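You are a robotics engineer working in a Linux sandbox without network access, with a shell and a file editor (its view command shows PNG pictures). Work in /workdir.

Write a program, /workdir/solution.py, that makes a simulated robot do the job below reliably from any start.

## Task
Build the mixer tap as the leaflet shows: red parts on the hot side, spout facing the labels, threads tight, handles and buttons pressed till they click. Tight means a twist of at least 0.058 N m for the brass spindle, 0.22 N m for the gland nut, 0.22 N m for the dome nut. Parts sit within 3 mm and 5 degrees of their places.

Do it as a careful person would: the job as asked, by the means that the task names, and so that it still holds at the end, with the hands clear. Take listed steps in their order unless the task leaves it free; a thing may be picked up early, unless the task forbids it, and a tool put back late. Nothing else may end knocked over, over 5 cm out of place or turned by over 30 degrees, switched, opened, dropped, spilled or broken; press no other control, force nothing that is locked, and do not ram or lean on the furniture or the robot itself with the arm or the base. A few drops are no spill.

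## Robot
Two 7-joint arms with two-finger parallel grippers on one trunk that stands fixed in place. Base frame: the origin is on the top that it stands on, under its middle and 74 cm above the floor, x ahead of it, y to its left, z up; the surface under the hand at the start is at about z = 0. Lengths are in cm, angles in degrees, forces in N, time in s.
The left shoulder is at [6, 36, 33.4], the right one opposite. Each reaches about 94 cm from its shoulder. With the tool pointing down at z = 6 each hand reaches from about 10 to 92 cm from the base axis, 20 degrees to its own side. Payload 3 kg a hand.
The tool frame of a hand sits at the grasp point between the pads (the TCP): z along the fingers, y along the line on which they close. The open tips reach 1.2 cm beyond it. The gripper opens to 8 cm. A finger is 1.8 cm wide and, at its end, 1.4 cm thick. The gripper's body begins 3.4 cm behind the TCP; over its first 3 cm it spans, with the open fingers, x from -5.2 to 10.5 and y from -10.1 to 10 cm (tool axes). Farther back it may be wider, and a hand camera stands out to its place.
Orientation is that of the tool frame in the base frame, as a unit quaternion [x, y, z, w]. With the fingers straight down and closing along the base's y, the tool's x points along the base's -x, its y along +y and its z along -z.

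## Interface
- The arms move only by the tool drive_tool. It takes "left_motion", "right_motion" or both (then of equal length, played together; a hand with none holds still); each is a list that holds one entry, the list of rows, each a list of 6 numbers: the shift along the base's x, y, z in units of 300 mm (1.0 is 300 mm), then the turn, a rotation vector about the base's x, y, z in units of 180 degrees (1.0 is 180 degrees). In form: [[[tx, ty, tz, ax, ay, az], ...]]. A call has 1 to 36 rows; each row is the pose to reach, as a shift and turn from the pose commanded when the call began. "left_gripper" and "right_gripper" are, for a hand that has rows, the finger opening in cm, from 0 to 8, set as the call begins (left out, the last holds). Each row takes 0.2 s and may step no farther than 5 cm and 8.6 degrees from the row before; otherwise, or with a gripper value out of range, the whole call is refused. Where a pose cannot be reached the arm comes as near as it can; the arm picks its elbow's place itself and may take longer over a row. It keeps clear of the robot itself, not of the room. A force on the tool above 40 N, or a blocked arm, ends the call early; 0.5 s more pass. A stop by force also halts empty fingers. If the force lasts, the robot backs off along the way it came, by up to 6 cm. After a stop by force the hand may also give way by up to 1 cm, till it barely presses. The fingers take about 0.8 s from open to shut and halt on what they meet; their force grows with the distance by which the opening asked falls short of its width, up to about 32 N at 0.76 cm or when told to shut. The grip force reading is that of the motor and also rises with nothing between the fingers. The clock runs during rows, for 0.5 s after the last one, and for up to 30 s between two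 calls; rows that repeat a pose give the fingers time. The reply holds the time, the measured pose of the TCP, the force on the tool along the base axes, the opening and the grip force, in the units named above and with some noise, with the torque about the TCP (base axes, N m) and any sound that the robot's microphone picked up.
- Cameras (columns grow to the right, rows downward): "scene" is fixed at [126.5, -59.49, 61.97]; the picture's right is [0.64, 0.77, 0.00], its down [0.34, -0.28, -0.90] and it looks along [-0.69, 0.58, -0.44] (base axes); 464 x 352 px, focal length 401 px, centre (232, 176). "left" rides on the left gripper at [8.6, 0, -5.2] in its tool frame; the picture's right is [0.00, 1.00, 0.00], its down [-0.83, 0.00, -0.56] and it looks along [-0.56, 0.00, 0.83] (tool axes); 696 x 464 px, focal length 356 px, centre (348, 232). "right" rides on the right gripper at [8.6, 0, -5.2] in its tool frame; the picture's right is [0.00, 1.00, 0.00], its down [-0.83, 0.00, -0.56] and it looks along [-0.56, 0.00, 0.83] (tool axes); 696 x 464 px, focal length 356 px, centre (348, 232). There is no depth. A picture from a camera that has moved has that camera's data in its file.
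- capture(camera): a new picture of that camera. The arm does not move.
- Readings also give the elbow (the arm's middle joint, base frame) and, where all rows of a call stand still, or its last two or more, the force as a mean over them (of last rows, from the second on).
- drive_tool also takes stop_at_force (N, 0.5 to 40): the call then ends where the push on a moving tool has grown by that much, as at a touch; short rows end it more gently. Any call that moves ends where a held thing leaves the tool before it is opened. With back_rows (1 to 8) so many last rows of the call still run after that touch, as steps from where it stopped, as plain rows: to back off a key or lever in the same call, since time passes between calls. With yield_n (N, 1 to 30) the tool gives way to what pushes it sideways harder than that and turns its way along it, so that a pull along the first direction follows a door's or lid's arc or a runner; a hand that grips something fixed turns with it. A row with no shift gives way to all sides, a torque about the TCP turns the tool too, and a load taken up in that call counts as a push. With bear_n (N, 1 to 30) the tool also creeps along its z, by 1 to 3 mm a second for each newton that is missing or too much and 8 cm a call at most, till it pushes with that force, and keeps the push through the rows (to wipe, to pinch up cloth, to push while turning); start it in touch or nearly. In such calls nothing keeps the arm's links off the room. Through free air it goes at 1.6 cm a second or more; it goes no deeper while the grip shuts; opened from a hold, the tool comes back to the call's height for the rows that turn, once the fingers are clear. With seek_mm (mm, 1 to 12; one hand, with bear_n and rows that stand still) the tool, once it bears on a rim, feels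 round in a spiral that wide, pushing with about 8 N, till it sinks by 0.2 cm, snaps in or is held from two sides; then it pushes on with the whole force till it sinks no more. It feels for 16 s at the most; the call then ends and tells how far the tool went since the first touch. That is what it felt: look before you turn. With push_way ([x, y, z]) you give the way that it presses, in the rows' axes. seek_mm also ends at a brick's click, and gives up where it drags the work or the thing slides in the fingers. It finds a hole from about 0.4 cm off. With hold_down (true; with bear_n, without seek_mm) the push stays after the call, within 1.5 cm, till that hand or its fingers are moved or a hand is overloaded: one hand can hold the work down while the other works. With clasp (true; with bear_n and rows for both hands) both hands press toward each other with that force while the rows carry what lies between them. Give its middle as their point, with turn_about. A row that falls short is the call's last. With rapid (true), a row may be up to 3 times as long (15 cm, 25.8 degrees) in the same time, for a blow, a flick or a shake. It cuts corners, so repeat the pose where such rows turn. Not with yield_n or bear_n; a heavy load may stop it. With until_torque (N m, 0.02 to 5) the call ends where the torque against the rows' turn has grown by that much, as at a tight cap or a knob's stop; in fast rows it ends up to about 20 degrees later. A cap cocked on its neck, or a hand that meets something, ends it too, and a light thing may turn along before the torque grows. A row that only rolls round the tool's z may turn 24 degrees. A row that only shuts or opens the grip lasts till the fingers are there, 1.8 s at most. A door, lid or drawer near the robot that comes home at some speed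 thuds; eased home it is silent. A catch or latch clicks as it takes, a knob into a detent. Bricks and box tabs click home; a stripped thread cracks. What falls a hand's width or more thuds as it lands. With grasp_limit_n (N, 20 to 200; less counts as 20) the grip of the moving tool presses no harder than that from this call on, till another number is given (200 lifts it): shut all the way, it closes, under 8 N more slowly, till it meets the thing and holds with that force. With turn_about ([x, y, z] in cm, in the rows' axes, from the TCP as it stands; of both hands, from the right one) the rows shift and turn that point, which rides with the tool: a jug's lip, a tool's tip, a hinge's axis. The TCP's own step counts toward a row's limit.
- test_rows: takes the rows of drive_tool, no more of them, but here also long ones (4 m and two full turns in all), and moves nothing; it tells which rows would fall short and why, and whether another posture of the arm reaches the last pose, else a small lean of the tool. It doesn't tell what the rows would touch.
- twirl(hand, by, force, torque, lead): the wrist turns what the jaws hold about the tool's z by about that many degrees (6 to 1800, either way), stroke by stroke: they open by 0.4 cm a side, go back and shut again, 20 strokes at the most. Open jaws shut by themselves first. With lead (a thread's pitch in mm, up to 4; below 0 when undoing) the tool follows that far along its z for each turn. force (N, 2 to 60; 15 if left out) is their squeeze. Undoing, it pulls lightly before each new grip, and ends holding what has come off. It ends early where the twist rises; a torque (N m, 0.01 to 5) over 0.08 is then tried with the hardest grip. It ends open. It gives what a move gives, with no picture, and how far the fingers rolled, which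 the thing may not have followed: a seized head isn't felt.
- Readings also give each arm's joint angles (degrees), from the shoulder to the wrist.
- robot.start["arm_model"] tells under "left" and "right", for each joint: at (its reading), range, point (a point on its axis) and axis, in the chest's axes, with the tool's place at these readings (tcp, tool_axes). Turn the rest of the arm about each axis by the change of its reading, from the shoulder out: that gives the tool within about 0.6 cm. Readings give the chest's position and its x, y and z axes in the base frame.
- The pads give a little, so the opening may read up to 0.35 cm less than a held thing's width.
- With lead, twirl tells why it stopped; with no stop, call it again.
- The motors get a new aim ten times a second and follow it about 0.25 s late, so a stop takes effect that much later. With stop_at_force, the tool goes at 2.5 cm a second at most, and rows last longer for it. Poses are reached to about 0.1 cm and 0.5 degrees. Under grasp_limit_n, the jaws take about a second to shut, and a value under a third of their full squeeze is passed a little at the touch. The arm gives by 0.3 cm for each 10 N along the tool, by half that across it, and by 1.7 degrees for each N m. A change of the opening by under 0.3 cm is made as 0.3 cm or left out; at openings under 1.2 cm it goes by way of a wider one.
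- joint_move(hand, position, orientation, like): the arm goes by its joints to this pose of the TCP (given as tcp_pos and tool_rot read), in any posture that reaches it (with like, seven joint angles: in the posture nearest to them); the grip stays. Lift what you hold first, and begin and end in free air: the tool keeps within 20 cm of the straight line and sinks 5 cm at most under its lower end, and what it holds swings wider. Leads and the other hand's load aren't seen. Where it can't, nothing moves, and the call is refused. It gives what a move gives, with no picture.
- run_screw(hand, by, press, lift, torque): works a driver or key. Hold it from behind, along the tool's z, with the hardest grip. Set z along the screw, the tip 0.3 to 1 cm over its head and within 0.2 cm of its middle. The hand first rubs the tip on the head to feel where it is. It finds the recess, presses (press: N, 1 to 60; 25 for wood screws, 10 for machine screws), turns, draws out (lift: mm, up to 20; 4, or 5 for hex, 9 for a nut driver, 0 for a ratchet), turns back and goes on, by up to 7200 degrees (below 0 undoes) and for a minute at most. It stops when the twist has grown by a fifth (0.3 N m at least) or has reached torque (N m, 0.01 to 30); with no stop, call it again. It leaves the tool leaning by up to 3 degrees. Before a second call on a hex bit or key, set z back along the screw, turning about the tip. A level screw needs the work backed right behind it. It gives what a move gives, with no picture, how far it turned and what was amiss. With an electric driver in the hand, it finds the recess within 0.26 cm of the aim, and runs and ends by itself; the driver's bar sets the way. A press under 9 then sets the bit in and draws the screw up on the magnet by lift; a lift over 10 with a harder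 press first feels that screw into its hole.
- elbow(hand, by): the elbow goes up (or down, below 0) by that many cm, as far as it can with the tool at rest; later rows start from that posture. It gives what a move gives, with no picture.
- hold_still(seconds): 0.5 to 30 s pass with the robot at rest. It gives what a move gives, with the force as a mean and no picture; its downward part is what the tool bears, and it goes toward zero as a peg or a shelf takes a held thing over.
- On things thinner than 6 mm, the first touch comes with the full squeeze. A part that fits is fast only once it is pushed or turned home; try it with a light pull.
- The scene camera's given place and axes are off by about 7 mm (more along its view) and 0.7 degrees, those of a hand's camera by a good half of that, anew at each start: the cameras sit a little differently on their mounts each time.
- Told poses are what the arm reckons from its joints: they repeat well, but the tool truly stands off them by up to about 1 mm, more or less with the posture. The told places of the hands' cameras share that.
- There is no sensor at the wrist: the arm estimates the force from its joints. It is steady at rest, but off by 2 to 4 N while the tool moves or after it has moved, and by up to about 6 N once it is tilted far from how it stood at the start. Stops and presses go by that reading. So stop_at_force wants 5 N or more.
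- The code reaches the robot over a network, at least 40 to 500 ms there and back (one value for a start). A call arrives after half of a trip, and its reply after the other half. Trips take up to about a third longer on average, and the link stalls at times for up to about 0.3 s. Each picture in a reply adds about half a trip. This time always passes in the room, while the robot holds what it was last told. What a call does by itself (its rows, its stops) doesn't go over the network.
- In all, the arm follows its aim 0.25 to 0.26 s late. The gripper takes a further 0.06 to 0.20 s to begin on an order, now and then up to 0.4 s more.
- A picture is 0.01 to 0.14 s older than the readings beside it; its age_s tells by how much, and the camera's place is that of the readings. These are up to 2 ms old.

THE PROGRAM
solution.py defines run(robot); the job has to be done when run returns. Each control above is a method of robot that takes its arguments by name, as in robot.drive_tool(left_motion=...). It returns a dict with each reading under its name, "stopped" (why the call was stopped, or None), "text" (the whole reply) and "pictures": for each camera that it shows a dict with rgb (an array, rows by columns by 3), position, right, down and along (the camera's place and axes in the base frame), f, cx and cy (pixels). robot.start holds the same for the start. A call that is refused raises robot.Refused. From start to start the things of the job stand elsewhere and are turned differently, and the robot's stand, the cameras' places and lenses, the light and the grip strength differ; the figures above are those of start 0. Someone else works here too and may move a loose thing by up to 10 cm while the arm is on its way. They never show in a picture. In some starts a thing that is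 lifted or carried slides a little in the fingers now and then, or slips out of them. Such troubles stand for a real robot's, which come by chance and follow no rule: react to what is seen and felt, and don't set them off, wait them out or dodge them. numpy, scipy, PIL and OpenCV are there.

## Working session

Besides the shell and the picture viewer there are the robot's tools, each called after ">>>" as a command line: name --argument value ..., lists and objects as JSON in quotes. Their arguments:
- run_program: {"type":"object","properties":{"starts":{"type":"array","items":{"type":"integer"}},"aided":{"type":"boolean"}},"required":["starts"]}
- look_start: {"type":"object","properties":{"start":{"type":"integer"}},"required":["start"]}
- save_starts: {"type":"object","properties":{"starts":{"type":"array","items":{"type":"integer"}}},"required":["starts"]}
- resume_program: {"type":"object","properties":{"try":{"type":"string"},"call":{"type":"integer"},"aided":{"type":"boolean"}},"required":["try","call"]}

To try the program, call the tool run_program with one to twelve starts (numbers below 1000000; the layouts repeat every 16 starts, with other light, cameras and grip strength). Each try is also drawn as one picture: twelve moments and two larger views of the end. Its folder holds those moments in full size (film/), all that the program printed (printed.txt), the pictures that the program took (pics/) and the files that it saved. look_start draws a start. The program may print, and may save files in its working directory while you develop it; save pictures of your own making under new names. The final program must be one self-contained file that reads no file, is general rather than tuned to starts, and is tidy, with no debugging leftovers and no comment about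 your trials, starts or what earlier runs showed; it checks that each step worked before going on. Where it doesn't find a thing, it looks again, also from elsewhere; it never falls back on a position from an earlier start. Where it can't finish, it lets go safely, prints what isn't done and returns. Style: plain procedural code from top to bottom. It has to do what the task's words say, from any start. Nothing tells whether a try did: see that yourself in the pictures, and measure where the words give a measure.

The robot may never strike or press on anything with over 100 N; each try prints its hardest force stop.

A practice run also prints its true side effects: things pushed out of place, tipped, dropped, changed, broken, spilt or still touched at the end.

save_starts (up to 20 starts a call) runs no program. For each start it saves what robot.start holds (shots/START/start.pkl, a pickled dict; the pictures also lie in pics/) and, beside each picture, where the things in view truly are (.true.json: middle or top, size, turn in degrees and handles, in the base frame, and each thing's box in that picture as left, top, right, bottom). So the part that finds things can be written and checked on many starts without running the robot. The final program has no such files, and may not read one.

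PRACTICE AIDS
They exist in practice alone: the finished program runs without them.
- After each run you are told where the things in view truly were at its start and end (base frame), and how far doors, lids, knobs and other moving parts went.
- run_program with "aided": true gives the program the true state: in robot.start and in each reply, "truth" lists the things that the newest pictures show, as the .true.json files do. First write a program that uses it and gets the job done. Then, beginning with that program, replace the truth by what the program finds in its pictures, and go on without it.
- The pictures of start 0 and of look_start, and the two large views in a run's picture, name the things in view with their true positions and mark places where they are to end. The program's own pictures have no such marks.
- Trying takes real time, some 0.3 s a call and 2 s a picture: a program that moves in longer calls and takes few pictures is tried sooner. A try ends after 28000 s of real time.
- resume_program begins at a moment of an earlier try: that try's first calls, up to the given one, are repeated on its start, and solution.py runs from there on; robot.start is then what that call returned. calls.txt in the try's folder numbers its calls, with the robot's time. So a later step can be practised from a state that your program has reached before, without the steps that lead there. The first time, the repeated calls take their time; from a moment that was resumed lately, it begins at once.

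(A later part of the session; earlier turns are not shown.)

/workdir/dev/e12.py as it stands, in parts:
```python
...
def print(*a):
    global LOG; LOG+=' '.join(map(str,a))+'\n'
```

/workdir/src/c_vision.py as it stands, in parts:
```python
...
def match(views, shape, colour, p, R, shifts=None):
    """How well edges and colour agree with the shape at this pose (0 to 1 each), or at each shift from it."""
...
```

>>> run_program --starts '[0,5]' --aided true

```text
start 0: the program ran to its end; ended at 638 s after 276 calls; force stops 0; side effects: none; picture: runs/019_start0/film.png
truly, at the start (base frame, cm): red jumper valve middle [59.3, 18.1, 2.5], turned -21.0 degrees; brass washer middle [67.0, -28.5, 2.2], turned 90.0 degrees; cone packing middle [59.5, -35.0, 2.3], turned 90.0 degrees; black jumper valve middle [53.9, -28.5, 2.5], turned 155.0 degrees; brass washer middle [67.0, 26.5, 2.2], turned 90.0 degrees; cone packing middle [59.5, 33.0, 2.3], turned 90.0 degrees; spout seal middle [67.0, -35.0, 2.2], turned 90.0 degrees; swivel spout middle [65.7, 0.1, 2.9], turned -105.0 degrees; brass spindle middle [43.5, -34.1, 1.7], turned 168.0 degrees; gland nut middle [54.5, -34.5, 2.0], turned -150.0 degrees; fluted handle middle [64.0, -23.3, 2.6], turned 96.0 degrees; red index button middle [71.4, 19.7, 1.7], turned 177.0 degrees; brass spindle middle [65.6, 9.6, 1.7], turned 110.0 degrees; gland nut middle [51.3, 19.6, 2.0], turned 91.0 degrees; fluted handle middle [34.9, 25.2, 1.7], turned -141.0 degrees; blue index button middle [47.4, -27.7, 1.7], turned 146.0 degrees
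truly, at the end (base frame, cm): brass washer middle [67.0, -28.5, 2.2], turned 90.0 degrees; cone packing middle [59.5, -35.0, 2.3], turned 90.0 degrees; cone packing middle [59.5, 33.0, 2.3], turned 90.0 degrees; spout seal middle [67.0, -35.0, 2.2], turned 90.0 degrees; swivel spout middle [68.6, -0.3, 2.4], turned -106.0 degrees; brass spindle middle [57.9, 4.1, 1.7], turned -21.0 degrees; gland nut middle [54.5, -34.5, 2.0], turned -150.0 degrees; fluted handle middle [64.0, -23.3, 2.6], turned 96.0 degrees; red index button middle [71.4, 19.7, 1.7], turned 177.0 degrees; brass spindle middle [50.6, -11.2, 9.1], turned -50.0 degrees; gland nut middle [51.3, 19.6, 2.0], turned 91.0 degrees; fluted handle middle [34.9, 25.2, 1.7], turned -141.0 degrees; blue index button middle [47.4, -27.7, 1.7], turned 146.0 degrees; dome nut middle [61.0, 27.8, 1.9], turned -60.0 degrees; yellow t-shirt middle [35.0, 63.1, 0.2], its own corners (two of the hem, then the upper outer ends) [[18.3, 40.0, 0.2], [51.6, 40.0, 0.2], [60.2, 74.6, 0.3], [9.7, 74.6, 0.3]], the middle of its top edge [35.0, 83.4, 0.2], 100% lying open
t461 #188 TROUBLE the spindle is not on its seat
t533 #221 TROUBLE the fingers met something beside the spindle
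t547 #229 TROUBLE the fingers met something beside the spindle
t563 #238 TROUBLE the fingers met something beside the spindle
t578 #246 TROUBLE the fingers met something beside the spindle
t594 #255 TROUBLE the fingers met something beside the spindle
t612 #264 TROUBLE the fingers met something beside the spindle
t630 #273 TROUBLE the fingers met something beside the spindle
Stopped: the fingers met something beside the spindle. Not done: spindle (cold), washer (hot), washer (cold), packing (hot), packing (cold), gland nut (hot), gland nut (cold), seal (post), spout (post), dome nut (post), handle (hot), handle (cold), red button (hot), blue button (cold).
end t638 calls 276 cpu 157 real 889 fitted 3

start 5: the program ran to its end; ended at 1346 s after 562 calls; force stops 1, the hardest at 94 N; side effects: none; picture: runs/019_start5/film.png
truly, at the start (base frame, cm): brass washer middle [67.0, -33.5, 2.2], turned 90.0 degrees; cone packing middle [59.5, -40.0, 2.3], turned 90.0 degrees; black jumper valve middle [52.2, -29.5, 2.5], turned 135.0 degrees; brass washer middle [67.0, 21.5, 2.2], turned 90.0 degrees; cone packing middle [59.5, 28.0, 2.3], turned 90.0 degrees; spout seal middle [67.0, -40.0, 2.2], turned 90.0 degrees; swivel spout middle [69.3, -9.5, 2.5], turned 60.0 degrees; brass spindle middle [42.0, -30.5, 1.7], turned -154.0 degrees; gland nut middle [57.8, -31.6, 2.0], turned 57.0 degrees; fluted handle middle [42.0, -43.6, 2.6], turned 138.0 degrees; red index button middle [60.7, 21.5, 1.7], turned 175.0 degrees; brass spindle middle [70.9, 20.3, 1.7], turned 161.0 degrees; gland nut middle [53.5, 21.1, 2.0], turned -54.0 degrees; fluted handle middle [45.2, 28.1, 2.6], turned 153.0 degrees; blue index button middle [53.3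, -42.6, 1.7], turned -7.0 degrees; dome nut middle [64.7, 31.9, 1.9], turned 66.0 degrees
truly, at the end (base frame, cm): spout seal middle [48.9, -9.2, 5.6], turned -107.0 degrees; swivel spout middle [48.8, 0.2, 7.7], turned -164.0 degrees; brass spindle middle [50.5, -16.1, 9.1], turned -46.0 degrees; gland nut middle [50.5, -16.1, 8.1], turned 46.0 degrees; fluted handle middle [42.0, -43.6, 2.6], turned 138.0 degrees; gland nut middle [50.5, 4.2, 8.1], turned -64.0 degrees; fluted handle middle [45.2, 28.1, 2.6], turned 153.0 degrees; blue index button middle [53.3, -42.6, 1.7], turned -7.0 degrees; dome nut middle [53.9, 14.6, 1.9], turned 38.0 degrees; yellow t-shirt middle [35.0, 58.1, 0.2], its own corners (two of the hem, then the upper outer ends) [[18.3, 35.0, 0.2], [51.6, 35.0, 0.2], [60.2, 69.6, 0.3], [9.8, 69.6, 0.3]], the middle of its top edge [35.0, 78.4, 0.2], 100% lying open; tap leaflet middle [27.2, -15.4, 13.3], turned 89.0 degrees
t192 #106 TROUBLE the other hand missed the spindle
t977 #344 TROUBLE the seal is not on its seat
t1081 #394 TROUBLE the seal does not go in
t1107 #412 TROUBLE the seal is not seen in the hand
t1201 #463 TROUBLE the seal is not on its seat
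t1238 #487 TROUBLE the seal is not on its seat
t1272 #511 TROUBLE the seal is not on its seat
t1304 #535 TROUBLE the seal is not on its seat
t1340 #559 TROUBLE the seal is not on its seat
Stopped: the seal is not on its seat. Not done: seal (post), spout (post), dome nut (post), handle (hot), handle (cold), red button (hot), blue button (cold).
end t1346 calls 562 cpu 239 real 2795 fitted 10
```

```bash
cd /workdir && cut -c1-230 runs/019_start0/log.txt | sed -n 1,175p
```

```text
    #1 t2 drive l+r left_gripper=8.0 right_gripper=8.0 [46.2 , 4.97,21.87] yaw 0 lean 34 F [-0., 1., 0.] gap 8.00 
    #4 t4 drive l+r left_gripper=8.0 right_gripper=8.0 [57.53, 4.96,22.58] yaw 0 lean 26 F [-2., 0., 1.] gap 8.00 
    #7 t6 drive l+r left_gripper=8.0 right_gripper=8.0 [70.99, 5.03,23.8 ] yaw -0 lean 15 F [-1.,-0.,-0.] gap 8.00 
    #10 t10 drive l+r left_gripper=8.0 right_gripper=8.0 [71.01,28.9 ,23.72] yaw -0 lean 15 F [-1., 0.,-1.] gap 8.00 
    #13 t12 drive l+r left_gripper=8.0 right_gripper=8.0 [57.53,29.05,22.48] yaw -0 lean 26 F [-0., 1.,-0.] gap 8.00 
    #16 t14 drive l+r left_gripper=8.0 right_gripper=8.0 [46.26,29.04,21.82] yaw 0 lean 34 F [-1., 1., 0.] gap 8.00 
LEAFLET True [ 35.,-10.,  0.] 2.5
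    #19 t20 drive l  [46.05,47.03,29.95] yaw 0 lean 0 F [-0., 1.,-1.] gap 8.00 
    #20 t22 drive r right_gripper=8.0 [53.68,-0.77,21.51] yaw -0 lean 30 F [ 0.,-1.,-0.] gap 8.00 
    #22 t24 drive r right_gripper=8.0 [ 50.65,-10.94, 15.65] yaw -0 lean 0 F [-0., 0., 0.] gap 8.00 
    #24 t26 drive r right_gripper=8.0 [50.64, 9.37,15.61] yaw -0 lean 0 F [ 0.,-0., 0.] gap 8.00 
    #26 t30 drive r right_gripper=8.0 [50.36,-1.66,17.23] yaw 90 lean 0 F [0.,0.,0.] gap 8.00 
    #28 t34 drive r right_gripper=8.0 [50.16, 9.33,15.6 ] yaw -180 lean 0 F [ 0.,-1.,-1.] gap 8.00 
    #30 t36 drive r right_gripper=8.0 [ 50.13,-10.98, 15.62] yaw -180 lean 0 F [ 0.,-0.,-0.] gap 8.00 
    #32 t38 drive r right_gripper=8.0 [49.26,-0.73,20.95] yaw -180 lean 20 F [-2.,-0.,-1.] gap 8.00 
CAL right True [50.49,-1.  ,-0.11] [ 0.04,-0.  , 0.1 ] [-0.48,-0.15,-0.16, 0.52,-0.11,-0.23]
    #34 t44 drive r  [ 46.37,-40.95, 28.83] yaw 23 lean 3 F [-0.,-0., 0.] gap 8.00 
    #35 t45 drive r  [ 45.98,-47.  , 30.02] yaw 0 lean 0 F [ 0.,-0., 0.] gap 8.00 
    #36 t48 drive l left_gripper=8.0 [53.72,-0.82,21.47] yaw -0 lean 30 F [-1., 0., 0.] gap 8.00 
    #38 t50 drive l left_gripper=8.0 [ 50.69,-10.95, 15.57] yaw 0 lean 0 F [-1., 0., 0.] gap 8.00 
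    #40 t53 drive l left_gripper=8.0 [50.56, 9.32,15.59] yaw -0 lean 0 F [-2., 0., 0.] gap 8.00 
    #42 t56 drive l left_gripper=8.0 [50.41, 0.11,17.27] yaw -90 lean 0 F [0.,1.,0.] gap 8.00 
    #44 t60 drive l left_gripper=8.0 [50.24, 9.3 ,15.6 ] yaw 180 lean 0 F [-2.,-0.,-0.] gap 8.00 
    #46 t62 drive l left_gripper=8.0 [ 50.18,-11.  , 15.6 ] yaw -180 lean 0 F [-2., 0.,-0.] gap 8.00 
    #48 t64 drive l left_gripper=8.0 [49.25,-0.84,20.92] yaw 180 lean 20 F [ 0., 1.,-1.] gap 8.00 
CAL left True [50.5,-1. ,-0.1] [ 0., 0.,-0.] [-0.99, 0.01,-0.25,-0.02,-0.21, 0.48]
LEAFLET True [ 35.,-10.,  0.] 2.5
FOUND seal [67.12, -35.01, 1.82] tilt 5 hd 160 sc 0.90
FOUND handle [64.1, -23.14, 0.82] tilt 3 hd -95 sc 0.56
FOUND handle [35.13, 25.3, -0.11] tilt 3 hd -165 sc 0.55
FOUND gland nut [54.63, -34.47, 0.85] tilt 2 hd -143 sc 0.57
FOUND gland nut [51.4, 19.57, 0.84] tilt 2 hd 146 sc 0.52
FOUND spout [72.15, -1.59, 0.89] tilt 4 hd 165 sc 0.43
FOUND dome nut [60.93, 28.29, 0.64] tilt 1 hd 14 sc 0.56
FOUND spindle [43.01, -37.03, 1.95] tilt 97 hd 79 sc 0.61
FOUND spindle [62.97, 8.56, 1.67] tilt 97 hd 24 sc 0.48
FOUND washer [67.06, 26.51, 2.1] tilt 2 hd 97 sc 0.71
FOUND packing [59.6, -35.03, 1.84] tilt 0 hd 128 sc 0.82
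FOUND packing [59.58, 33.01, 1.9] tilt 1 hd 85 sc 0.81
FOUND red valve [59.37, 18.1, 0.99] tilt 0 hd 156 sc 0.68
FOUND black valve [53.99, -28.51, 0.93] tilt 1 hd -169 sc 0.66
FOUND red button [71.46, 19.69, 0.94] tilt 1 hd 128 sc 0.73
FOUND blue button [47.56, -27.73, 0.85] tilt 4 hd 166 sc 0.80
FOUND washer [50.52, 40.67, 0.45] tilt 28 hd 87 sc 0.31
MISSING [] cpu 41
    #50 t99 drive l left_gripper=8.0 [60.54,14.9 ,11.65] yaw -30 lean 21 F [-1., 1., 1.] gap 8.00 
    #51 t102 drive l left_gripper=8.0 [62.77,18.16, 9.83] yaw -0 lean 28 F [ 0.,-0.,-0.] gap 8.00 
    #53 t104 drive l left_gripper=8.0 [58.97,18.14,10.68] yaw 0 lean 0 F [-0., 0.,-0.] gap 8.00 
  LOCATE #54 False red valve [59.37, 18.1, 0.99] tilt 0 hd 156 sc 0.68 TRUE-mine [4.94, -0.4, -0.09] tilt 0
    #55 t107 drive l  [45.94,47.03,30.08] yaw 0 lean 1 F [-2., 1., 1.] gap 8.00 
    #56 t109 drive l+r left_gripper=8.0 right_gripper=8.0 [44.22,10.99,21.84] yaw -0 lean 34 F [-1., 2., 0.] gap 8.00 
    #59 t111 drive l+r left_gripper=8.0 right_gripper=8.0 [55.59,11.09,22.55] yaw -0 lean 26 F [-2., 1., 1.] gap 8.00 
    #62 t113 drive l+r left_gripper=8.0 right_gripper=8.0 [68.98,11.01,23.81] yaw 0 lean 15 F [-1., 0.,-0.] gap 8.00 
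    #65 t117 drive l+r left_gripper=8.0 right_gripper=8.0 [69.02,34.87,23.76] yaw 0 lean 15 F [-0., 1.,-0.] gap 8.00 
    #68 t120 drive l+r left_gripper=8.0 right_gripper=8.0 [55.43,35.02,22.49] yaw -0 lean 26 F [-0., 1., 1.] gap 8.00 
    #71 t122 drive l+r left_gripper=8.0 right_gripper=8.0 [44.23,35.1 ,21.81] yaw 0 lean 34 F [-1., 1., 1.] gap 8.00 
FOUND seal [67.1, -35.01, 1.82] tilt 4 hd 157 sc 0.90
FOUND handle [35.15, 25.31, -0.07] tilt 3 hd -161 sc 0.58
FOUND handle [63.97, -23.25, 0.78] tilt 2 hd -28 sc 0.54
FOUND gland nut [54.63, -34.46, 0.9] tilt 2 hd -152 sc 0.61
FOUND gland nut [51.33, 19.61, 0.89] tilt 0 hd 120 sc 0.59
FOUND spout [72.03, -1.53, 0.89] tilt 2 hd 165 sc 0.47
FOUND dome nut [61.29, 28.12, -0.02] tilt 6 hd 115 sc 0.53
FOUND spindle [62.91, 8.58, 1.97] tilt 96 hd 20 sc 0.57
FOUND spindle [43.05, -37.02, 2.07] tilt 98 hd 80 sc 0.57
FOUND washer [67.06, 26.51, 2.09] tilt 0 hd 180 sc 0.64
FOUND packing [59.6, -35.03, 1.85] tilt 1 hd -88 sc 0.81
FOUND packing [59.56, 33.03, 1.79] tilt 1 hd 68 sc 0.80
FOUND red valve [64.39, 17.69, 0.93] tilt 1 hd 172 sc 0.69
FOUND black valve [53.98, -28.5, 0.96] tilt 1 hd 177 sc 0.72
FOUND red button [71.45, 19.72, 0.91] tilt 1 hd 129 sc 0.72
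FOUND blue button [47.52, -27.69, 0.89] tilt 4 hd -163 sc 0.79
MISSING ['washer'] cpu 86
    #74 t156 drive r  [ 46.03,-46.93, 29.99] yaw -0 lean 0 F [-0.,-1.,-1.] gap 8.00 
    #75 t158 drive l left_gripper=8.0 [67.75,17.66, 9.77] yaw 0 lean 28 F [-1., 1., 0.] gap 8.00 
    #77 t160 drive l left_gripper=8.0 [63.9 ,17.73,10.5 ] yaw 0 lean 0 F [-2., 0.,-0.] gap 8.00 
  LOCATE #78 True red valve [64.27, 17.71, 1.03] tilt 0 hd 9 sc 0.79 TRUE-mine [0.03, -0.01, -0.13] tilt 0
    #79 t162 drive l left_gripper=1.56 [64.3 ,17.64, 7.53] yaw 0 lean 0 F [-1., 0.,-0.] gap 1.55 
    #80 t165 drive l stop_at_force=6 [64.26,17.71, 4.56] yaw 0 lean 0 F [-1., 1., 0.] gap 1.55 
    #81 t167 drive l grasp_limit_n=20 left_gripper=0.0 [64.26,17.71, 4.55] yaw 0 lean 0 F [-1., 0., 0.] gap 0.46 
    #82 t169 drive l stop_at_force=15 [64.26,17.68, 6.76] yaw 0 lean 0 F [-0., 1., 0.] gap 0.46 
  PICK left fit gap 0.46 [-0.01,-0.  , 3.52] [-0.,-0.,-1.]
    #83 t172 drive l  [ 50.48,-11.16, 12.52] yaw -0 lean 0 F [-1.,-0.,-0.] gap 0.46 
  INHAND #84 [0.01,0.02,3.58] [-0.  ,-0.01,-1.  ] red valve [50.47, -11.16, 8.94] tilt 0 hd 26 sc 0.71 TRUE-mine [0.03, 0.06, -0.14] tilt 0
    #85 t174 drive l  [ 50.5 ,-11.14, 12.21] yaw 0 lean 0 F [-1., 1., 1.] gap 0.46 
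    #86 t177 drive l stop_at_force=6 [ 50.52,-11.19,  9.36] yaw 0 lean 0 F [0.,1.,0.] gap 0.46 
  IN red valve foot 5.87
    #87 t178 drive l grasp_limit_n=200 left_gripper=1.66 [ 50.52,-11.19,  9.35] yaw 0 lean 0 F [0.,1.,1.] gap 1.66 
    #88 t179 drive l  [ 50.45,-11.12, 11.79] yaw 0 lean 0 F [0.,2.,0.] gap 1.66 
    #89 t180 drive l grasp_limit_n=200 left_gripper=0.0 [ 50.47,-11.15, 11.81] yaw 0 lean 0 F [0.,1.,0.] gap 0.00 
    #90 t181 drive l grasp_limit_n=200 left_gripper=0.0 [ 50.47,-11.14, 11.81] yaw 0 lean 0 F [0.,1.,0.] gap 0.00 
    #91 t183 drive l stop_at_force=6 [ 50.56,-11.16,  9.95] yaw 0 lean 0 F [-1., 1., 1.] gap 0.00 stopped in row 7 (left hand): the force on the tool changed by as much as was asked; the commanded pose now lies on the row's line
    #92 t185 drive l stop_at_force=6 [ 50.56,-11.15,  9.96] yaw 0 lean 0 F [-1., 2., 1.] gap 0.00 stopped in row 2 (left hand): the force on the tool changed by as much as was asked; the commanded pose now lies on the row's line
  FEEL red valve left 0.16
    #93 t186 drive l  [ 50.55,-11.12, 11.96] yaw 0 lean 0 F [-1., 1., 0.] gap 0.00 
DONE red valve hot t186 #93 cpu 87
    #94 t190 drive l  [46.07,46.94,30.06] yaw -0 lean 0 F [-1.,-0.,-2.] gap 0.00 
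    #95 t193 drive r right_gripper=8.0 [ 57.32,-28.52,  9.84] yaw -0 lean 28 F [ 0.,-2., 0.] gap 8.00 
    #97 t196 drive r right_gripper=8.0 [ 53.51,-28.51, 10.53] yaw -0 lean 0 F [ 0.,-2.,-1.] gap 8.00 
  LOCATE #98 True black valve [53.8, -28.5, 1.0] tilt 0 hd 1 sc 0.65 TRUE-mine [0.1, -0.0, -0.1] tilt 0
    #99 t198 drive r right_gripper=1.56 [ 53.79,-28.48,  7.51] yaw -0 lean 0 F [-0.,-0., 0.] gap 1.53 
    #100 t200 drive r stop_at_force=6 [ 53.79,-28.49,  4.51] yaw -0 lean 0 F [0.,0.,0.] gap 1.53 
    #101 t202 drive r grasp_limit_n=20 right_gripper=0.0 [ 53.79,-28.49,  4.51] yaw -0 lean 0 F [0.,0.,0.] gap 0.46 
    #102 t204 drive r stop_at_force=15 [ 53.79,-28.5 ,  6.72] yaw -0 lean 0 F [ 0.,-0.,-0.] gap 0.46 
  PICK right fit gap 0.46 [ 0.01,-0.  , 3.51] [-0.,-0.,-1.]
    #103 t209 drive r  [50.47, 9.18,12.55] yaw 0 lean 0 F [-1.,-1., 0.] gap 0.46 
  INHAND #104 [-0.17, 0.03, 3.68] [ 0.02,-0.  ,-1.  ] black valve [50.65, 9.21, 8.87] tilt 1 hd -176 sc 0.62 TRUE-mine [-0.01, -0.01, 0.03] tilt 0
    #105 t210 drive r  [50.38, 9.15,12.3 ] yaw 0 lean 1 F [ 1.,-0., 0.] gap 0.46 
    #106 t213 drive r stop_at_force=6 [50.41, 9.11, 9.4 ] yaw 0 lean 1 F [-0., 0., 1.] gap 0.46 
  IN black valve foot 5.82
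    #107 t214 drive r grasp_limit_n=200 right_gripper=1.66 [50.41, 9.11, 9.41] yaw 0 lean 1 F [-0., 0., 1.] gap 1.66 
    #108 t215 drive r  [50.39, 9.06,11.76] yaw 0 lean 1 F [ 0.,-1., 0.] gap 1.66 
    #109 t216 drive r grasp_limit_n=200 right_gripper=0.0 [50.49, 9.12,11.79] yaw 0 lean 0 F [-1.,-0., 1.] gap 0.00 
    #110 t217 drive r grasp_limit_n=200 right_gripper=0.0 [50.49, 9.12,11.79] yaw 0 lean 0 F [-1., 0., 1.] gap 0.00 
    #111 t220 drive r stop_at_force=6 [50.49, 9.15, 9.92] yaw 0 lean 0 F [-0.,-1., 1.] gap 0.00 stopped in row 7 (right hand): the force on the tool changed by as much as was asked; the commanded pose now lies on the row's lin
    #112 t221 drive r stop_at_force=6 [50.54, 9.19, 9.92] yaw 0 lean 0 F [-0.,-0., 1.] gap 0.00 stopped in row 2 (right hand): the force on the tool changed by as much as was asked; the commanded pose now lies on the row's lin
  FEEL black valve right 0.12
    #113 t222 drive r  [50.45, 9.14,11.88] yaw 0 lean 0 F [0.,0.,0.] gap 0.00 
DONE black valve cold t222 #113 cpu 89
    #114 t226 drive r  [ 46.  ,-46.99, 30.06] yaw -0 lean 0 F [-1., 0., 1.] gap 0.00 
    #115 t228 drive l left_gripper=8.0 [68.88,10.58, 8.87] yaw 20 lean 28 F [-2., 1., 1.] gap 8.00 
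    #117 t230 drive l left_gripper=8.0 [65.34, 9.51, 9.68] yaw 20 lean 0 F [-1.,-0.,-0.] gap 8.00 
  LOCATE #118 True spindle [62.79, 8.58, 2.05] tilt 97 hd 20 sc 0.64 TRUE-mine [0.11, 0.04, -0.01] tilt 96
    #119 t234 drive l left_gripper=2.94 [63.53, 8.82, 5.24] yaw 20 lean 0 F [-1., 2., 0.] gap 2.92 
    #120 t237 drive l stop_at_force=6 [63.4 , 8.88, 2.2 ] yaw 20 lean 0 F [-1.,-0., 0.] gap 2.92 
    #121 t238 drive l grasp_limit_n=200 left_gripper=0.0 [63.41, 8.87, 2.22] yaw 20 lean 0 F [-1., 0., 0.] gap 1.85 
    #122 t240 drive l stop_at_force=15 [63.46, 8.9 , 4.45] yaw 20 lean 0 F [-1., 0.,-1.] gap 1.85 
  PICK left pass gap 1.85 [ 0.68,-0.  , 0.17] [-0.99,-0.  , 0.12]
    #123 t244 drive l  [56.96, 3.07,27.03] yaw -90 lean 52 F [1.,1.,0.] gap 1.85 
  INHAND #124 [0.88,0.03,0.08] [-0.99,-0.01, 0.16] spindle [56.99, 3.55, 26.28] tilt 47 hd -90 sc 0.43 TRUE-mine [0.02, -0.22, 0.25] tilt 44
    #125 t248 drive r right_gripper=2.69 [56.89,-9.04,37.94] yaw 90 lean 48 F [-0.,-2., 0.] gap 2.71 
    #126 t249 drive r  [56.96,-2.56,31.83] yaw 90 lean 48 F [ 1.,-2., 0.] gap 2.71 
    #127 t251 drive r stop_at_force=8 [56.93,-0.24,29.81] yaw 89 lean 47 F [ 0.,-3., 0.] gap 2.71 
    #128 t253 drive r grasp_limit_n=200 right_gripper=0.0 [56.95,-0.26,29.79] yaw 89 lean 47 F [ 0.,-3., 0.] gap 1.09 
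    #129 t254 drive l grasp_limit_n=200 left_gripper=3.34 [56.96, 3.04,27.  ] yaw -90 lean 52 F [2.,2.,1.] gap 3.34 
    #130 t256 drive l  [56.91,10.92,33.2 ] yaw -90 lean 52 F [1.,0.,1.] gap 3.34 
    #131 t259 drive l  [45.99,47.04,30.04] yaw -0 lean 0 F [ 1.,-0.,-1.] gap 3.34 
    #132 t263 drive r  [ 50.54,-11.18, 14.83] yaw 0 lean 0 F [0.,0.,0.] gap 1.09 
  INHAND #133 [ 0.18,-0.  , 4.83] [ 0.02, 0.01,-1.  ] spindle [50.38, -11.18, 10.0] tilt 1 hd 165 sc 0.59 TRUE-mine [0.29, -0.04, -0.0] tilt 3
    #134 t264 drive r  [ 50.74,-11.2 , 14.03] yaw 0 lean 1 F [ 0.,-1., 0.] gap 1.09 
    #135 t267 drive r stop_at_force=6 [ 50.68,-11.16, 11.9 ] yaw 0 lean 1 F [-2., 1., 0.] gap 1.11 stopped in row 10 (right hand): the force on the tool changed by as much as was asked; the commanded pose now lies on the row's li
    #136 t268 drive r stop_at_force=6 [ 50.68,-11.16, 11.9 ] yaw 0 lean 1 F [-2., 1., 1.] gap 1.11 stopped in row 2 (right hand): the force on the tool changed by as much as was asked; the commanded pose now lies on the row's lin
  IN spindle foot 7.18
    #137 t269 drive r grasp_limit_n=200 right_gripper=2.31 [ 50.76,-11.22, 11.87] yaw 0 lean 1 F [-2.,-0., 0.] gap 2.31 
    #138 t270 drive r right_gripper=2.29 [ 50.76,-11.22, 11.88] yaw 0 lean 1 F [-2.,-0., 0.] gap 2.31 
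    #139 t271 drive r grasp_limit_n=200 right_gripper=2.29 [ 50.76,-11.22, 11.88] yaw 0 lean 1 F [-2.,-0., 0.] gap 2.31 
    #140 t272 drive r stop_at_force=10 [ 50.55,-11.14, 12.29] yaw 0 lean 0 F [ 0.,-1.,-1.] gap 2.31 
    #141 t303 twirl r force=25 by=400 torque=0.075 lead=3.0 [ 50.59,-11.18, 11.94] yaw -40 lean 0 F [-0.,-0., 0.] gap 1.89 fingers rolled: 400.0 | strokes: 4
    #142 t334 twirl r force=25 by=400 torque=0.075 lead=3.0 [ 50.57,-11.17, 11.66] yaw -80 lean 0 F [ 0., 0.,-1.] gap 1.89 fingers rolled: 400.0 | strokes: 3
    #143 t367 twirl r force=25 by=400 torque=0.075 lead=3.0 [ 50.59,-11.14, 11.44] yaw 28 lean 0 F [-0.,-1.,-0.] gap 1.89 fingers rolled: 229.0 | strokes: 4 | stopped: the twist at the wrist rose to the torque asked for
    #144 t383 twirl r force=25 by=60 torque=0.09 [ 50.52,-11.18, 11.46] yaw 0 lean 0 F [-1.,-0.,-1.] gap 1.87 fingers rolled: 60.0 | strokes: 2
    #145 t384 drive r  [ 50.54,-11.15, 15.09] yaw 0 lean 0 F [-0.,-1.,-1.] gap 1.87 
    #146 t385 drive r grasp_limit_n=200 right_gripper=0.0 [ 50.56,-11.14, 15.09] yaw 0 lean 0 F [-0.,-1.,-0.] gap 0.00 
    #147 t386 drive r grasp_limit_n=200 right_gripper=0.0 [ 50.56,-11.14, 15.09] yaw 0 lean 0 F [-0.,-1.,-0.] gap 0.00 
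    #148 t388 drive r stop_at_force=6 [ 50.56,-11.12, 13.22] yaw 0 lean 0 F [ 0.,-2., 0.] gap 0.00 stopped in row 7 (right hand): the force on the tool changed by as much as was asked; the commanded pose now lies on the row's lin
    #149 t390 drive r stop_at_force=6 [ 50.59,-11.11, 13.22] yaw 0 lean 0 F [-1.,-1., 0.] gap 0.00 stopped in row 2 (right hand): the force on the tool changed by as much as was asked; the commanded pose now lies on the row's lin
  FEEL spindle right 0.13
    #150 t391 drive r  [ 50.53,-11.18, 15.19] yaw 0 lean 0 F [-0., 1.,-1.] gap 0.00 
DONE spindle hot t391 #150 cpu 91
    #151 t394 drive r right_gripper=8.0 [ 44.15,-30.76,  8.95] yaw 80 lean 28 F [-1., 1., 0.] gap 8.00 
    #153 t396 drive r right_gripper=8.0 [ 43.45,-34.48,  9.76] yaw 81 lean 0 F [-1.,-1.,-0.] gap 8.00 
  LOCATE #154 True spindle [42.96, -36.99, 2.07] tilt 98 hd 79 sc 0.60 TRUE-mine [0.0, 0.07, 0.05] tilt 96
    #155 t400 drive r right_gripper=2.94 [ 42.75,-37.67,  5.21] yaw 79 lean 20 F [0.,0.,2.] gap 2.92 
    #156 t402 drive r stop_at_force=6 [ 43.  ,-36.69,  2.47] yaw 79 lean 20 F [-0.,-2.,-0.] gap 2.92 
    #157 t403 drive r grasp_limit_n=200 right_gripper=0.0 [ 42.99,-36.67,  2.43] yaw 79 lean 20 F [-0.,-2.,-0.] gap 1.87 
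    #158 t405 drive r stop_at_force=15 [ 42.99,-36.71,  4.6 ] yaw 79 lean 20 F [-0., 0.,-2.] gap 1.87 
  PICK right pass gap 1.87 [ 0.43,-0.  , 0.23] [-0.88,-0.  , 0.47]
    #159 t409 drive r  [56.99,-2.98,26.99] yaw 89 lean 73 F [ 0.,-2.,-1.] gap 1.87 
  INHAND #160 [0.65,0.02,0.19] [-0.88,-0.  , 0.48] spindle [56.96, -2.98, 26.31] tilt 45 hd 89 sc 0.50 TRUE-mine [0.02, 0.03, 0.35] tilt 42
    #161 t413 drive l left_gripper=2.69 [57.12, 9.27,38.47] yaw -90 lean 45 F [-0., 2., 0.] gap 2.65 
    #162 t414 drive l  [56.97, 2.92,32.02] yaw -90 lean 45 F [1.,1.,1.] gap 2.65 
    #163 t417 drive l stop_at_force=8 [57.  , 0.72,29.96] yaw -90 lean 45 F [1.,2.,1.] gap 2.65 
    #164 t418 drive l grasp_limit_n=200 left_gripper=0.0 [56.99, 0.73,29.96] yaw -90 lean 45 F [1.,2.,1.] gap 1.09 
    #165 t419 drive r grasp_limit_n=200 right_gripper=3.34 [56.99,-3.02,27.  ] yaw 90 lean 73 F [-0.,-2., 1.] gap 3.36 
    #166 t421 drive r  [ 56.98,-12.67, 29.88] yaw 90 lean 73 F [ 0.,-1., 0.] gap 3.36 
```

View /workdir/runs/019_start5/film.png

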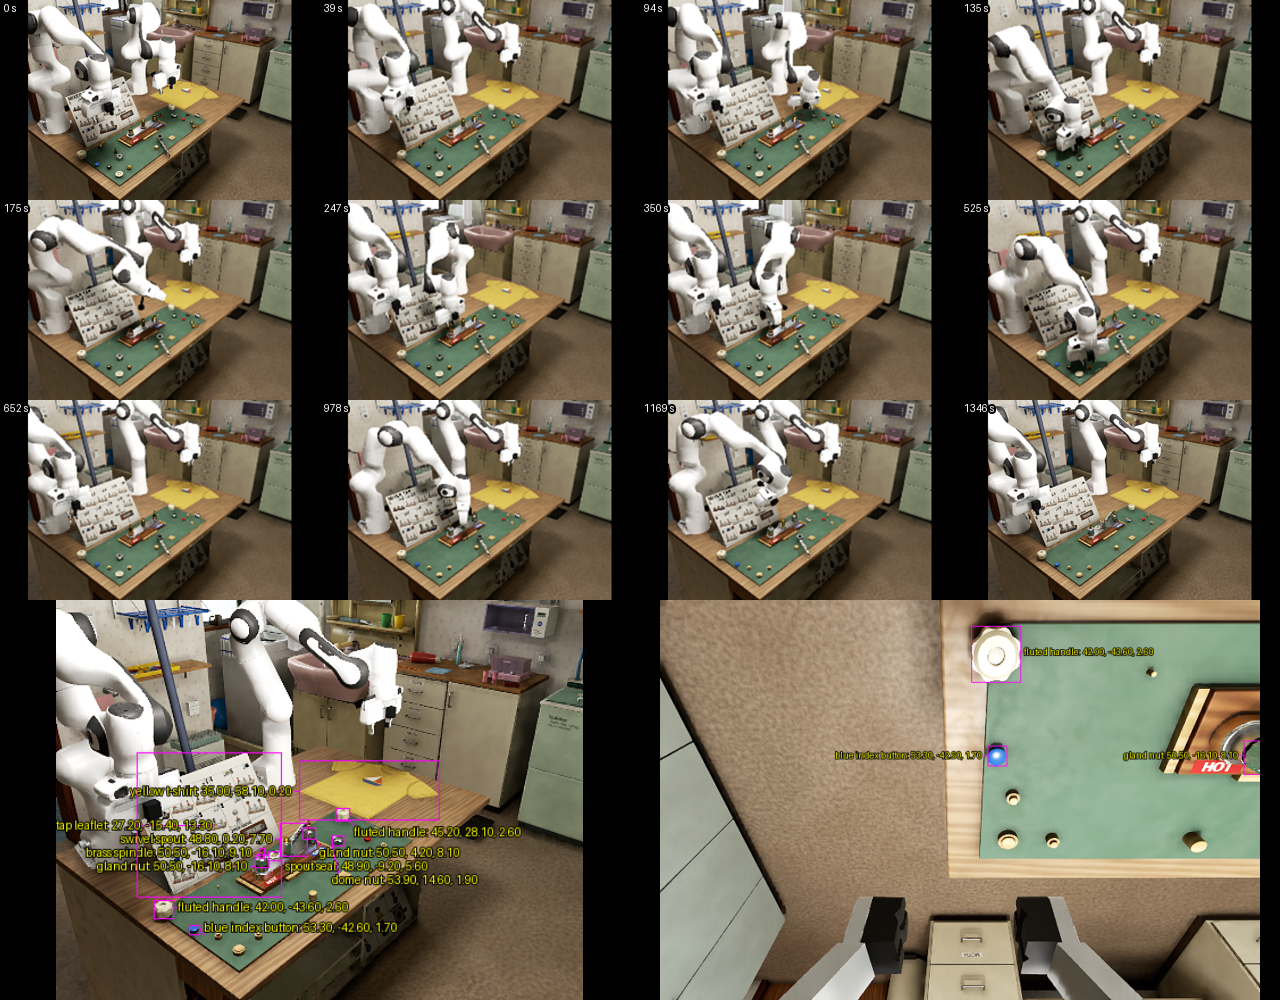

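```bash
cd /workdir && cat > dev/L.py <<'EOF'
"""L.py RUN [from to]: high-level lines, or all lines between two call numbers"""
import sys,re,glob
f=glob.glob('/workdir/runs/'+sys.argv[1].replace('_','_start')+'/log.txt')[0]
a,b=(int(sys.argv[2]),int(sys.argv[3])) if len(sys.argv)>3 else (None,None)
n=0
for l in open(f):
    l=l.rstrip(); m=re.match(r'    #(\d+) ',l)
    if m: n=int(m.group(1))
    if a is None and (m or l.startswith('FOUND')): continue
    if a is not None and not a<=n<=b: continue
    l=re.sub(r'stopped in row (\d+) \(\w+ hand\): the force on the tool changed.*',r'STOP\1',l)
    l=re.sub(r'(left|right)_gripper','g',l).replace('grasp_limit_n=200 ','').replace('grasp_limit_n','lim').replace('stop_at_force','saf').replace('drive ','').replace('-0.,','0,').replace('-0.]','0]').replace('.,',',').replace('.]',']').replace('fingers rolled: ','rolled ').replace('stopped: the twist at the wrist rose to the torque asked for','TORQUE').replace('TRUE-mine','T-m')
    l=re.sub(r'\s*,\s*',',',l); l=re.sub(r' +',' ',l).replace('[ ','[').replace(' ]',']').replace(' yaw ',' y').replace(' lean ',' l').replace(' F [',' F[').replace(' gap ',' gap')
    print(l.strip()[:200])
EOF
python dev/L.py 019_0 167 235 | grep -v FOUND; echo; python dev/L.py 019_5
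```

```text
#167 t424 r [46.01,-47.01,30.04] y-0 l0 F[-1,1,0] gap3.36
#168 t429 l [50.49,9.09,14.93] y-0 l1 F[-2,0,0] gap1.09
INHAND #169 [0.15,0.05,4.63] [0.15,-0.01,-0.99] spindle [50.38,9.14,10.29] tilt 9 hd -176 sc 0.48 T-m [0.77,0.09,-0.36] tilt 2
#170 t431 l [51.4,9.13,13.91] y-0 l9 F[-2,1,0] gap1.09
#171 t433 l saf=6 [51.3,9.12,12.55] y-0 l9 F[-2,1,2] gap1.09 STOP8
#172 t434 l saf=6 [51.33,9.12,12.54] y0 l8 F[-2,0,1] gap1.09 STOP3
#173 t439 l bear_n=10 seek_mm=3 [50.83,9.12,12.02] y-0 l8 F[-4,2,2] gap1.09 the left tool went since the first touch: [-0.54,0.01,-0.47] | stopped in row 3 (left hand): it sank and bears again,or is h
#174 t441 l [51.41,9.2,14.23] y-0 l9 F[-2,0,0] gap1.09
INHAND #175 [-1.74,0.05,4.97] [0.62,-0.01,-0.78] spindle [52.39,9.18,9.05] tilt 30 hd -180 sc 0.60 T-m [0.45,0.02,0.64] tilt 7
#176 t443 l [52.28,9.19,14.31] y0 l38 F[-1,3,1] gap1.09
#177 t446 l saf=6 [52.38,9.18,11.93] y0 l38 F[-2,3,0] gap1.09 STOP13
#178 t448 l saf=6 [52.37,9.17,11.92] y0 l38 F[1,3,1] gap1.09 STOP3
IN spindle foot 7.03
#179 t449 l g=2.29 [52.27,9.24,11.92] y0 l39 F[-2,3,0] gap2.31
#180 t450 l g=2.29 [52.28,9.24,11.93] y0 l38 F[-2,3,0] gap2.31
#181 t451 l g=2.29 [52.28,9.24,11.93] y0 l38 F[-1,3,0] gap2.31
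#182 t452 l saf=10 [50.52,9.14,12.13] y0 l0 F[-2,1,-1] gap2.31
#183 t455 twirl l force=25 by=400 torque=0.075 lead=3.0 [50.52,9.16,12.15] y-0 l0 F[-2,1,-1] gap0.00 rolled 0.0 | strokes: 0 | stopped: the jaws are shut,and hold nothing
#184 t456 l [50.44,9.12,15.08] y-0 l0 F[-1,1,0] gap0.00
#185 t457 l g=0.0 [50.44,9.11,15.08] y-0 l0 F[-1,1,0] gap0.00
#186 t458 l g=0.0 [50.44,9.12,15.08] y-0 l0 F[-1,1,0] gap0.00
#187 t460 l saf=6 [50.47,9.12,12.57] y-0 l0 F[-2,0,1] gap0.00
FEEL spindle left -0.53
#188 t461 l [50.48,9.13,14.58] y-0 l0 F[-1,1,0] gap0.00
!! TROUBLE fit_part the spindle is not on its seat
#189 t462 l g=1.2 [50.49,9.12,14.57] y-0 l0 F[-1,1,0] gap1.20
#190 t464 l [50.54,9.12,18.58] y-0 l0 F[-2,1,0] gap1.20
#191 t466 l g=8.0 [53.94,9.16,15.78] y0 l28 F[-2,2,2] gap7.98
#193 t468 l g=8.0 [50.13,9.15,16.53] y0 l0 F[-1,1,0] gap7.98
LOCATE #194 False spindle [50.5,9.15,5.57] tilt 0 hd 0 sc 0.60 T-m [7.0,-4.85,-6.17] tilt 110
#195 t472 l [46.05,46.96,30.01] y0 l0 F[-2,0,1] gap7.98
#196 t476 l+r g=8.0 g=8.0 [44.3,11.08,21.84] y0 l34 F[-1,2,1] gap7.98
#199 t479 l+r g=8.0 g=8.0 [55.46,10.92,22.57] y0 l26 F[-3,2,1] gap7.98
#202 t481 l+r g=8.0 g=8.0 [68.91,11.05,23.72] y-0 l15 F[-2,1,0] gap7.98
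#205 t484 l+r g=8.0 g=8.0 [68.94,35.,23.75] y-0 l15 F[-2,0,2] gap7.98
#208 t487 l+r g=8.0 g=8.0 [55.51,35.02,22.52] y0 l26 F[-2,1,1] gap7.98
#211 t489 l+r g=8.0 g=8.0 [44.24,35.02,21.8] y0 l34 F[0,1,1] gap7.98
MISSING ['washer'] cpu 147
#214 t521 l [45.99,46.98,29.96] y-0 l0 F[0,-1,0] gap7.98
#215 t523 r g=8.0 [60.99,4.04,9.55] y-4 l28 F[1,0,0] gap7.96
#217 t526 r g=8.0 [57.15,4.12,10.4] y26 l0 F[0,0,-1] gap7.96
LOCATE #218 True spindle [57.3,1.56,3.13] tilt 108 hd 87 sc 0.57 T-m [0.04,-0.01,0.05] tilt 110
#219 t530 r g=2.94 [57.35,2.28,5.85] y87 l0 F[0,-1,1] gap2.92
#220 t532 r saf=6 [57.36,2.31,5.69] y87 l0 F[0,-1,0] gap2.92 STOP3
#221 t533 r saf=6 [57.35,2.33,5.69] y87 l0 F[0,0,0] gap2.92 STOP2
!! TROUBLE fit_part the fingers met something beside the spindle
#222 t534 r g=4.12 [57.35,2.32,5.69] y87 l0 F[0,0,-1] gap4.12
#223 t536 r [57.33,2.28,9.62] y87 l0 F[0,-1,-1] gap4.12
#224 t539 r g=8.0 [60.9,4.09,9.55] y-3 l28 F[0,-1,0] gap8.00
#226 t541 r g=8.0 [57.11,4.07,10.27] y27 l0 F[0,0,-1] gap8.00
LOCATE #227 True spindle [57.45,1.53,2.89] tilt 108 hd 85 sc 0.52 T-m [-0.09,0.02,0.21] tilt 108
#228 t546 r g=2.94 [57.57,2.3,5.72] y85 l0 F[-1,-1,2] gap2.90
#229 t547 r saf=6 [57.53,2.3,5.72] y85 l0 F[0,0,0] gap2.92 STOP2
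!! TROUBLE fit_part the fingers met something beside the spindle
#230 t548 r g=4.12 [57.52,2.3,5.72] y85 l0 F[0,-1,0] gap4.09
#231 t550 r [57.52,2.24,9.65] y85 l0 F[-1,-1,0] gap4.12
#232 t553 r g=8.0 [61.06,3.97,9.29] y-5 l28 F[0,0,0] gap8.00
#234 t555 r g=8.0 [57.35,4.21,9.92] y-5 l0 F[0,-1,1] gap8.00
LOCATE #235 True spindle [57.66,1.35,2.59] tilt 105 hd 86 sc 0.57 T-m [-0.17,0.05,0.25] tilt 106

LEAFLET True [37,-16,0] -0.5
CAL right True [50.5,-6.,-0.09] [0.01,0.,0.13] [-0.37,0.01,0.1,0.36,-0.06,-0.01]
CAL left True [50.49,-6.03,-0.08] [0.01,-0.,0.1] [-0.66,0.24,-0.38,0.34,0.02,0.49]
LEAFLET True [37,-15,0] -0.5
MISSING [] cpu 50
LOCATE #54 True red valve [46.15,14.96,0.99] tilt 0 hd -26 sc 0.74 T-m [0.05,0.04,-0.09] tilt 0
PICK left fit gap0.50 [0.02,0.,3.55] [0,0,-1]
INHAND #60 [0.06,-0.02,3.54] [0.01,0.,-1.] red valve [50.46,-16.2,9.06] tilt 1 hd -175 sc 0.66 T-m [0.05,0.0,-0.06] tilt 1
IN red valve foot 5.90
FEEL red valve left 0.11
DONE red valve hot t121 #69 cpu 52
LOCATE #74 True black valve [52.16,-29.5,0.93] tilt 0 hd -16 sc 0.62 T-m [0.04,-0.0,-0.03] tilt 0
PICK right fit gap0.45 [0.02,-0.,3.53] [0,0,-1]
INHAND #80 [-0.13,-0.03,3.64] [0.02,0.,-1.] black valve [50.65,4.09,8.87] tilt 1 hd 172 sc 0.59 T-m [-0.01,0.01,0.03] tilt 0
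IN black valve foot 5.83
FEEL black valve right 0.15
DONE black valve cold t154 #89 cpu 53
LOCATE #93 True spindle [43.42,-33.08,1.89] tilt 96 hd 117 sc 0.66 T-m [-0.09,0.02,0.09] tilt 96
PICK right pass gap1.85 [0.78,-0.,0.27] [-1.,0.,0.1]
INHAND #99 [0.25,-0.03,0.52] [-0.79,0.,0.61] spindle [57.07,-2.74,26.56] tilt 77 hd 90 sc 0.64 T-m [-0.06,-1.39,1.2] tilt 45
!! TROUBLE fit_part the other hand missed the spindle
LOCATE #114 True spindle [46.44,-35.06,1.91] tilt 96 hd -0 sc 0.62 T-m [0.07,0.07,0.1] tilt 96
PICK right pass gap1.85 [0.76,-0.,0.33] [-0.99,-0.,0.1]
INHAND #120 [0.94,-0.04,0.21] [-0.99,0.,0.13] spindle [57.0,-3.47,26.14] tilt 46 hd 90 sc 0.40 T-m [-0.1,0.07,0.16] tilt 45
INHAND #129 [0.17,-0.05,4.99] [0.05,0.,-1.] spindle [50.29,-16.25,9.88] tilt 3 hd -179 sc 0.61 T-m [0.26,0.06,-0.08] tilt 1
IN spindle foot 7.32
FEEL spindle left 0.10
DONE spindle hot t351 #146 cpu 57
LOCATE #151 True spindle [69.97,17.47,1.87] tilt 96 hd 71 sc 0.65 T-m [-0.0,0.1,0.13] tilt 96
PICK left pass gap1.85 [0.23,-0.,0.32] [-0.99,0.,0.1]
INHAND #158 [-0.23,-0.03,0.] [-0.94,-0.,0.35] spindle [56.89,2.87,27.2] tilt 60 hd -90 sc 0.56 T-m [0.12,0.54,0.04] tilt 46
INHAND #167 [0.45,0.,5.56] [-0.16,-0.01,-0.99] spindle [50.01,4.12,9.39] tilt 9 hd -3 sc 0.64 T-m [0.24,0.0,-0.06] tilt 14
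IN spindle foot 7.12
FEEL spindle right 0.14
DONE spindle cold t518 #185 cpu 60
LOCATE #189 True washer [66.92,-33.4,2.14] tilt 0 hd 8 sc 0.78 T-m [0.08,-0.1,-0.04] tilt 0
PICK right fit gap2.38 [0.01,0.,0.61] [0,0,-1]
INHAND #195 [0.,-0.03,0.69] [0,0,-1] washer [50.57,-16.21,12.96] tilt 0 hd -105 sc 0.69 T-m [0.13,0.01,0.04] tilt 0
IN washer foot 10.40
FEEL washer right 0.14
DONE washer hot t549 #205 cpu 61
LOCATE #210 True washer [67.0,21.44,2.06] tilt 0 hd 126 sc 0.83 T-m [0.0,0.06,0.04] tilt 0
PICK left fit gap2.41 [-0.03,0.,0.55] [0,0,-1]
INHAND #216 [0.02,-0.04,0.56] [0.01,-0.,-1.] washer [50.38,4.02,13.07] tilt 0 hd 149 sc 0.47 T-m [0.12,0.08,0.03] tilt 0
IN washer foot 8.96
FEEL washer left 0.11
DONE washer cold t582 #225 cpu 61
LOCATE #230 True packing [59.48,-39.98,1.88] tilt 8 hd 15 sc 0.53 T-m [-0.04,-0.03,0.03] tilt 0
PICK right fit gap2.27 [0.,-0.,0.67] [0,0,-1]
INHAND #236 [0.11,-0.05,0.68] [0.05,-0.,-1.] packing [50.43,-16.21,13.01] tilt 3 hd 177 sc 0.56 T-m [0.08,0.01,0.09] tilt 8
IN packing foot 10.74
FEEL packing right 0.13
DONE packing hot t615 #246 cpu 62
LOCATE #251 True packing [59.49,27.94,1.89] tilt 0 hd 160 sc 0.86 T-m [0.01,0.06,0.01] tilt 0
PICK left fit gap2.30 [0.05,0.,0.72] [0,0,-1]
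INHAND #257 [0.13,-0.03,0.72] [0.,0.01,-1.] packing [50.36,3.99,13.08] tilt 0 hd 148 sc 0.82 T-m [0.04,0.11,-0.08] tilt 1
IN packing foot 8.76
FEEL packing left 0.11
DONE packing cold t649 #266 cpu 63
LOCATE #271 True gland nut [57.75,-31.59,0.91] tilt 0 hd 110 sc 0.63 T-m [0.05,-0.01,-0.01] tilt 0
PICK right fit gap3.70 [0.03,-0.,1.87] [0,0,-1]
INHAND #277 [0.05,-0.04,1.91] [0.01,0.,-1.] gland nut [50.48,-16.22,12.92] tilt 0 hd -178 sc 0.63 T-m [0.13,0.02,0.08] tilt 0
IN gland nut foot 7.50
FEEL gland nut right 0.11
DONE gland nut hot t799 #291 cpu 65
LOCATE #296 True gland nut [53.5,21.03,0.91] tilt 0 hd 36 sc 0.71 T-m [0.0,0.07,-0.01] tilt 0
PICK left fit gap3.64 [0.03,0.,1.91] [0,0,-1]
INHAND #302 [0.14,-0.02,1.9] [0.01,-0.01,-1.] gland nut [50.32,4.07,12.99] tilt 1 hd -123 sc 0.66 T-m [0.08,0.04,0.01] tilt 0
IN gland nut foot 7.66
FEEL gland nut left 0.10
DONE gland nut cold t937 #320 cpu 66
LOCATE #325 True seal [66.98,-39.99,1.87] tilt 0 hd 4 sc 0.89 T-m [0.02,-0.01,0.08] tilt 0
PICK right fit gap3.08 [0.04,0.,0.74] [0,0,-1]
INHAND #331 [-1.03,-0.05,1.72] [0.12,-0.03,-0.99] seal [51.32,-5.19,10.89] tilt 7 hd -120 sc 0.59 T-m [-0.7,-0.68,0.87] tilt 2
IN seal foot 8.90
FEEL seal right 0.09
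!! TROUBLE fit_part the seal is not on its seat
LOCATE #350 False seal [50.56,-5.95,8.81] tilt 0 hd -106 sc 0.59 T-m [-1.16,-2.05,-2.56] tilt 55
MISSING ['dome nut'] cpu 100
LOCATE #374 True seal [64.64,31.85,1.72] tilt 0 hd -119 sc 0.38 T-m [-15.24,-39.85,4.53] tilt 55
PICK left fit gap3.56 [-0.05,-0.,0.69] [0,0,-1]
INHAND #380 [-0.11,-0.02,0.76] [0.11,-0.,-0.99] seal [50.45,-6.08,11.82] tilt 6 hd 134 sc 0.15 T-m [-1.03,-1.94,-5.56] tilt 55
INHAND #385 [0.74,-0.02,1.4] [-0.45,-0.,-0.89] seal [49.83,-5.33,11.58] tilt 33 hd -45 sc 0.18 T-m [-0.43,-2.58,-5.29] tilt 55
INHAND #390 [-0.28,-0.04,2.15] [-0.46,-0.,-0.89] seal [51.37,-6.93,11.71] tilt 1 hd -40 sc 0.26 T-m [-1.87,-1.16,-5.46] tilt 55
!! TROUBLE fit_part the seal does not go in
LOCATE #405 True seal [51.18,20.99,1.68] tilt 0 hd 135 sc 0.45 T-m [-1.68,-29.09,4.57] tilt 55
PICK left fit gap3.50 [0.01,0.,0.71] [0,0,-1]
!! TROUBLE fit_part the seal is not seen in the hand
LOCATE #421 False seal [52.44,20.97,0.9] tilt 0 hd 180 sc 0.45 T-m [-2.94,-29.07,5.35] tilt 55
MISSING ['spout'] cpu 234
LOCATE #445 True seal [63.88,-6.45,3.76] tilt 19 hd 164 sc 0.34 T-m [-14.31,-1.68,2.5] tilt 55
PICK right fit gap3.50 [0.04,-0.,0.74] [-0.01,0.,-1.]
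INHAND #451 [-0.24,-0.03,0.17] [-0.27,-0.,-0.96] seal [50.79,-5.64,13.07] tilt 15 hd 45 sc 0.60 T-m [-1.34,-2.5,-6.81] tilt 55
IN seal foot 9.42
FEEL seal right 3.82
!! TROUBLE fit_part the seal is not on its seat
LOCATE #469 True seal [50.54,-5.88,9.32] tilt 0 hd 24 sc 0.57 T-m [-1.44,-3.02,-3.57] tilt 2
PICK right fit gap3.50 [0.03,-0.,0.77] [0,0,-1]
INHAND #475 [0.02,-0.04,0.91] [-0.07,-0.01,-1.] seal [50.54,-5.96,11.72] tilt 4 hd 39 sc 0.49 T-m [-1.46,-2.95,-6.37] tilt 15
IN seal foot 9.41
FEEL seal right 3.81
!! TROUBLE fit_part the seal is not on its seat
LOCATE #493 True seal [50.63,-5.96,8.82] tilt 0 hd -161 sc 0.54 T-m [-1.73,-3.24,-3.47] tilt 14
PICK right fit gap3.50 [-0.02,-0.,0.68] [0,0,-1]
INHAND #499 [0.07,-0.04,0.68] [-0.07,0.,-1.] seal [50.53,-5.92,12.04] tilt 4 hd 46 sc 0.45 T-m [-1.64,-3.3,-6.69] tilt 14
IN seal foot 9.02
FEEL seal right 3.40
!! TROUBLE fit_part the seal is not on its seat
LOCATE #517 True seal [50.57,-5.93,8.86] tilt 0 hd -78 sc 0.57 T-m [-1.67,-3.27,-3.51] tilt 14
PICK right fit gap3.50 [0.06,-0.,0.68] [0,0,-1]
INHAND #523 [0.12,-0.04,0.68] [-0.06,0.,-1.] seal [50.59,-6.02,12.02] tilt 3 hd 39 sc 0.48 T-m [-1.7,-3.19,-6.67] tilt 14
IN seal foot 9.91
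FEEL seal right 3.40
!! TROUBLE fit_part the seal is not on its seat
LOCATE #541 True seal [50.58,-5.98,9.2] tilt 0 hd 46 sc 0.49 T-m [-1.68,-3.22,-3.85] tilt 14
PICK right fit gap3.50 [0.02,-0.,0.73] [0,0,-1]
INHAND #547 [0.16,-0.04,1.] [0,0,-1] seal [50.41,-6.1,11.67] tilt 0 hd -47 sc 0.50 T-m [-1.51,-3.1,-6.32] tilt 14
IN seal foot 8.96
FEEL seal right 3.39
!! TROUBLE fit_part the seal is not on its seat
```

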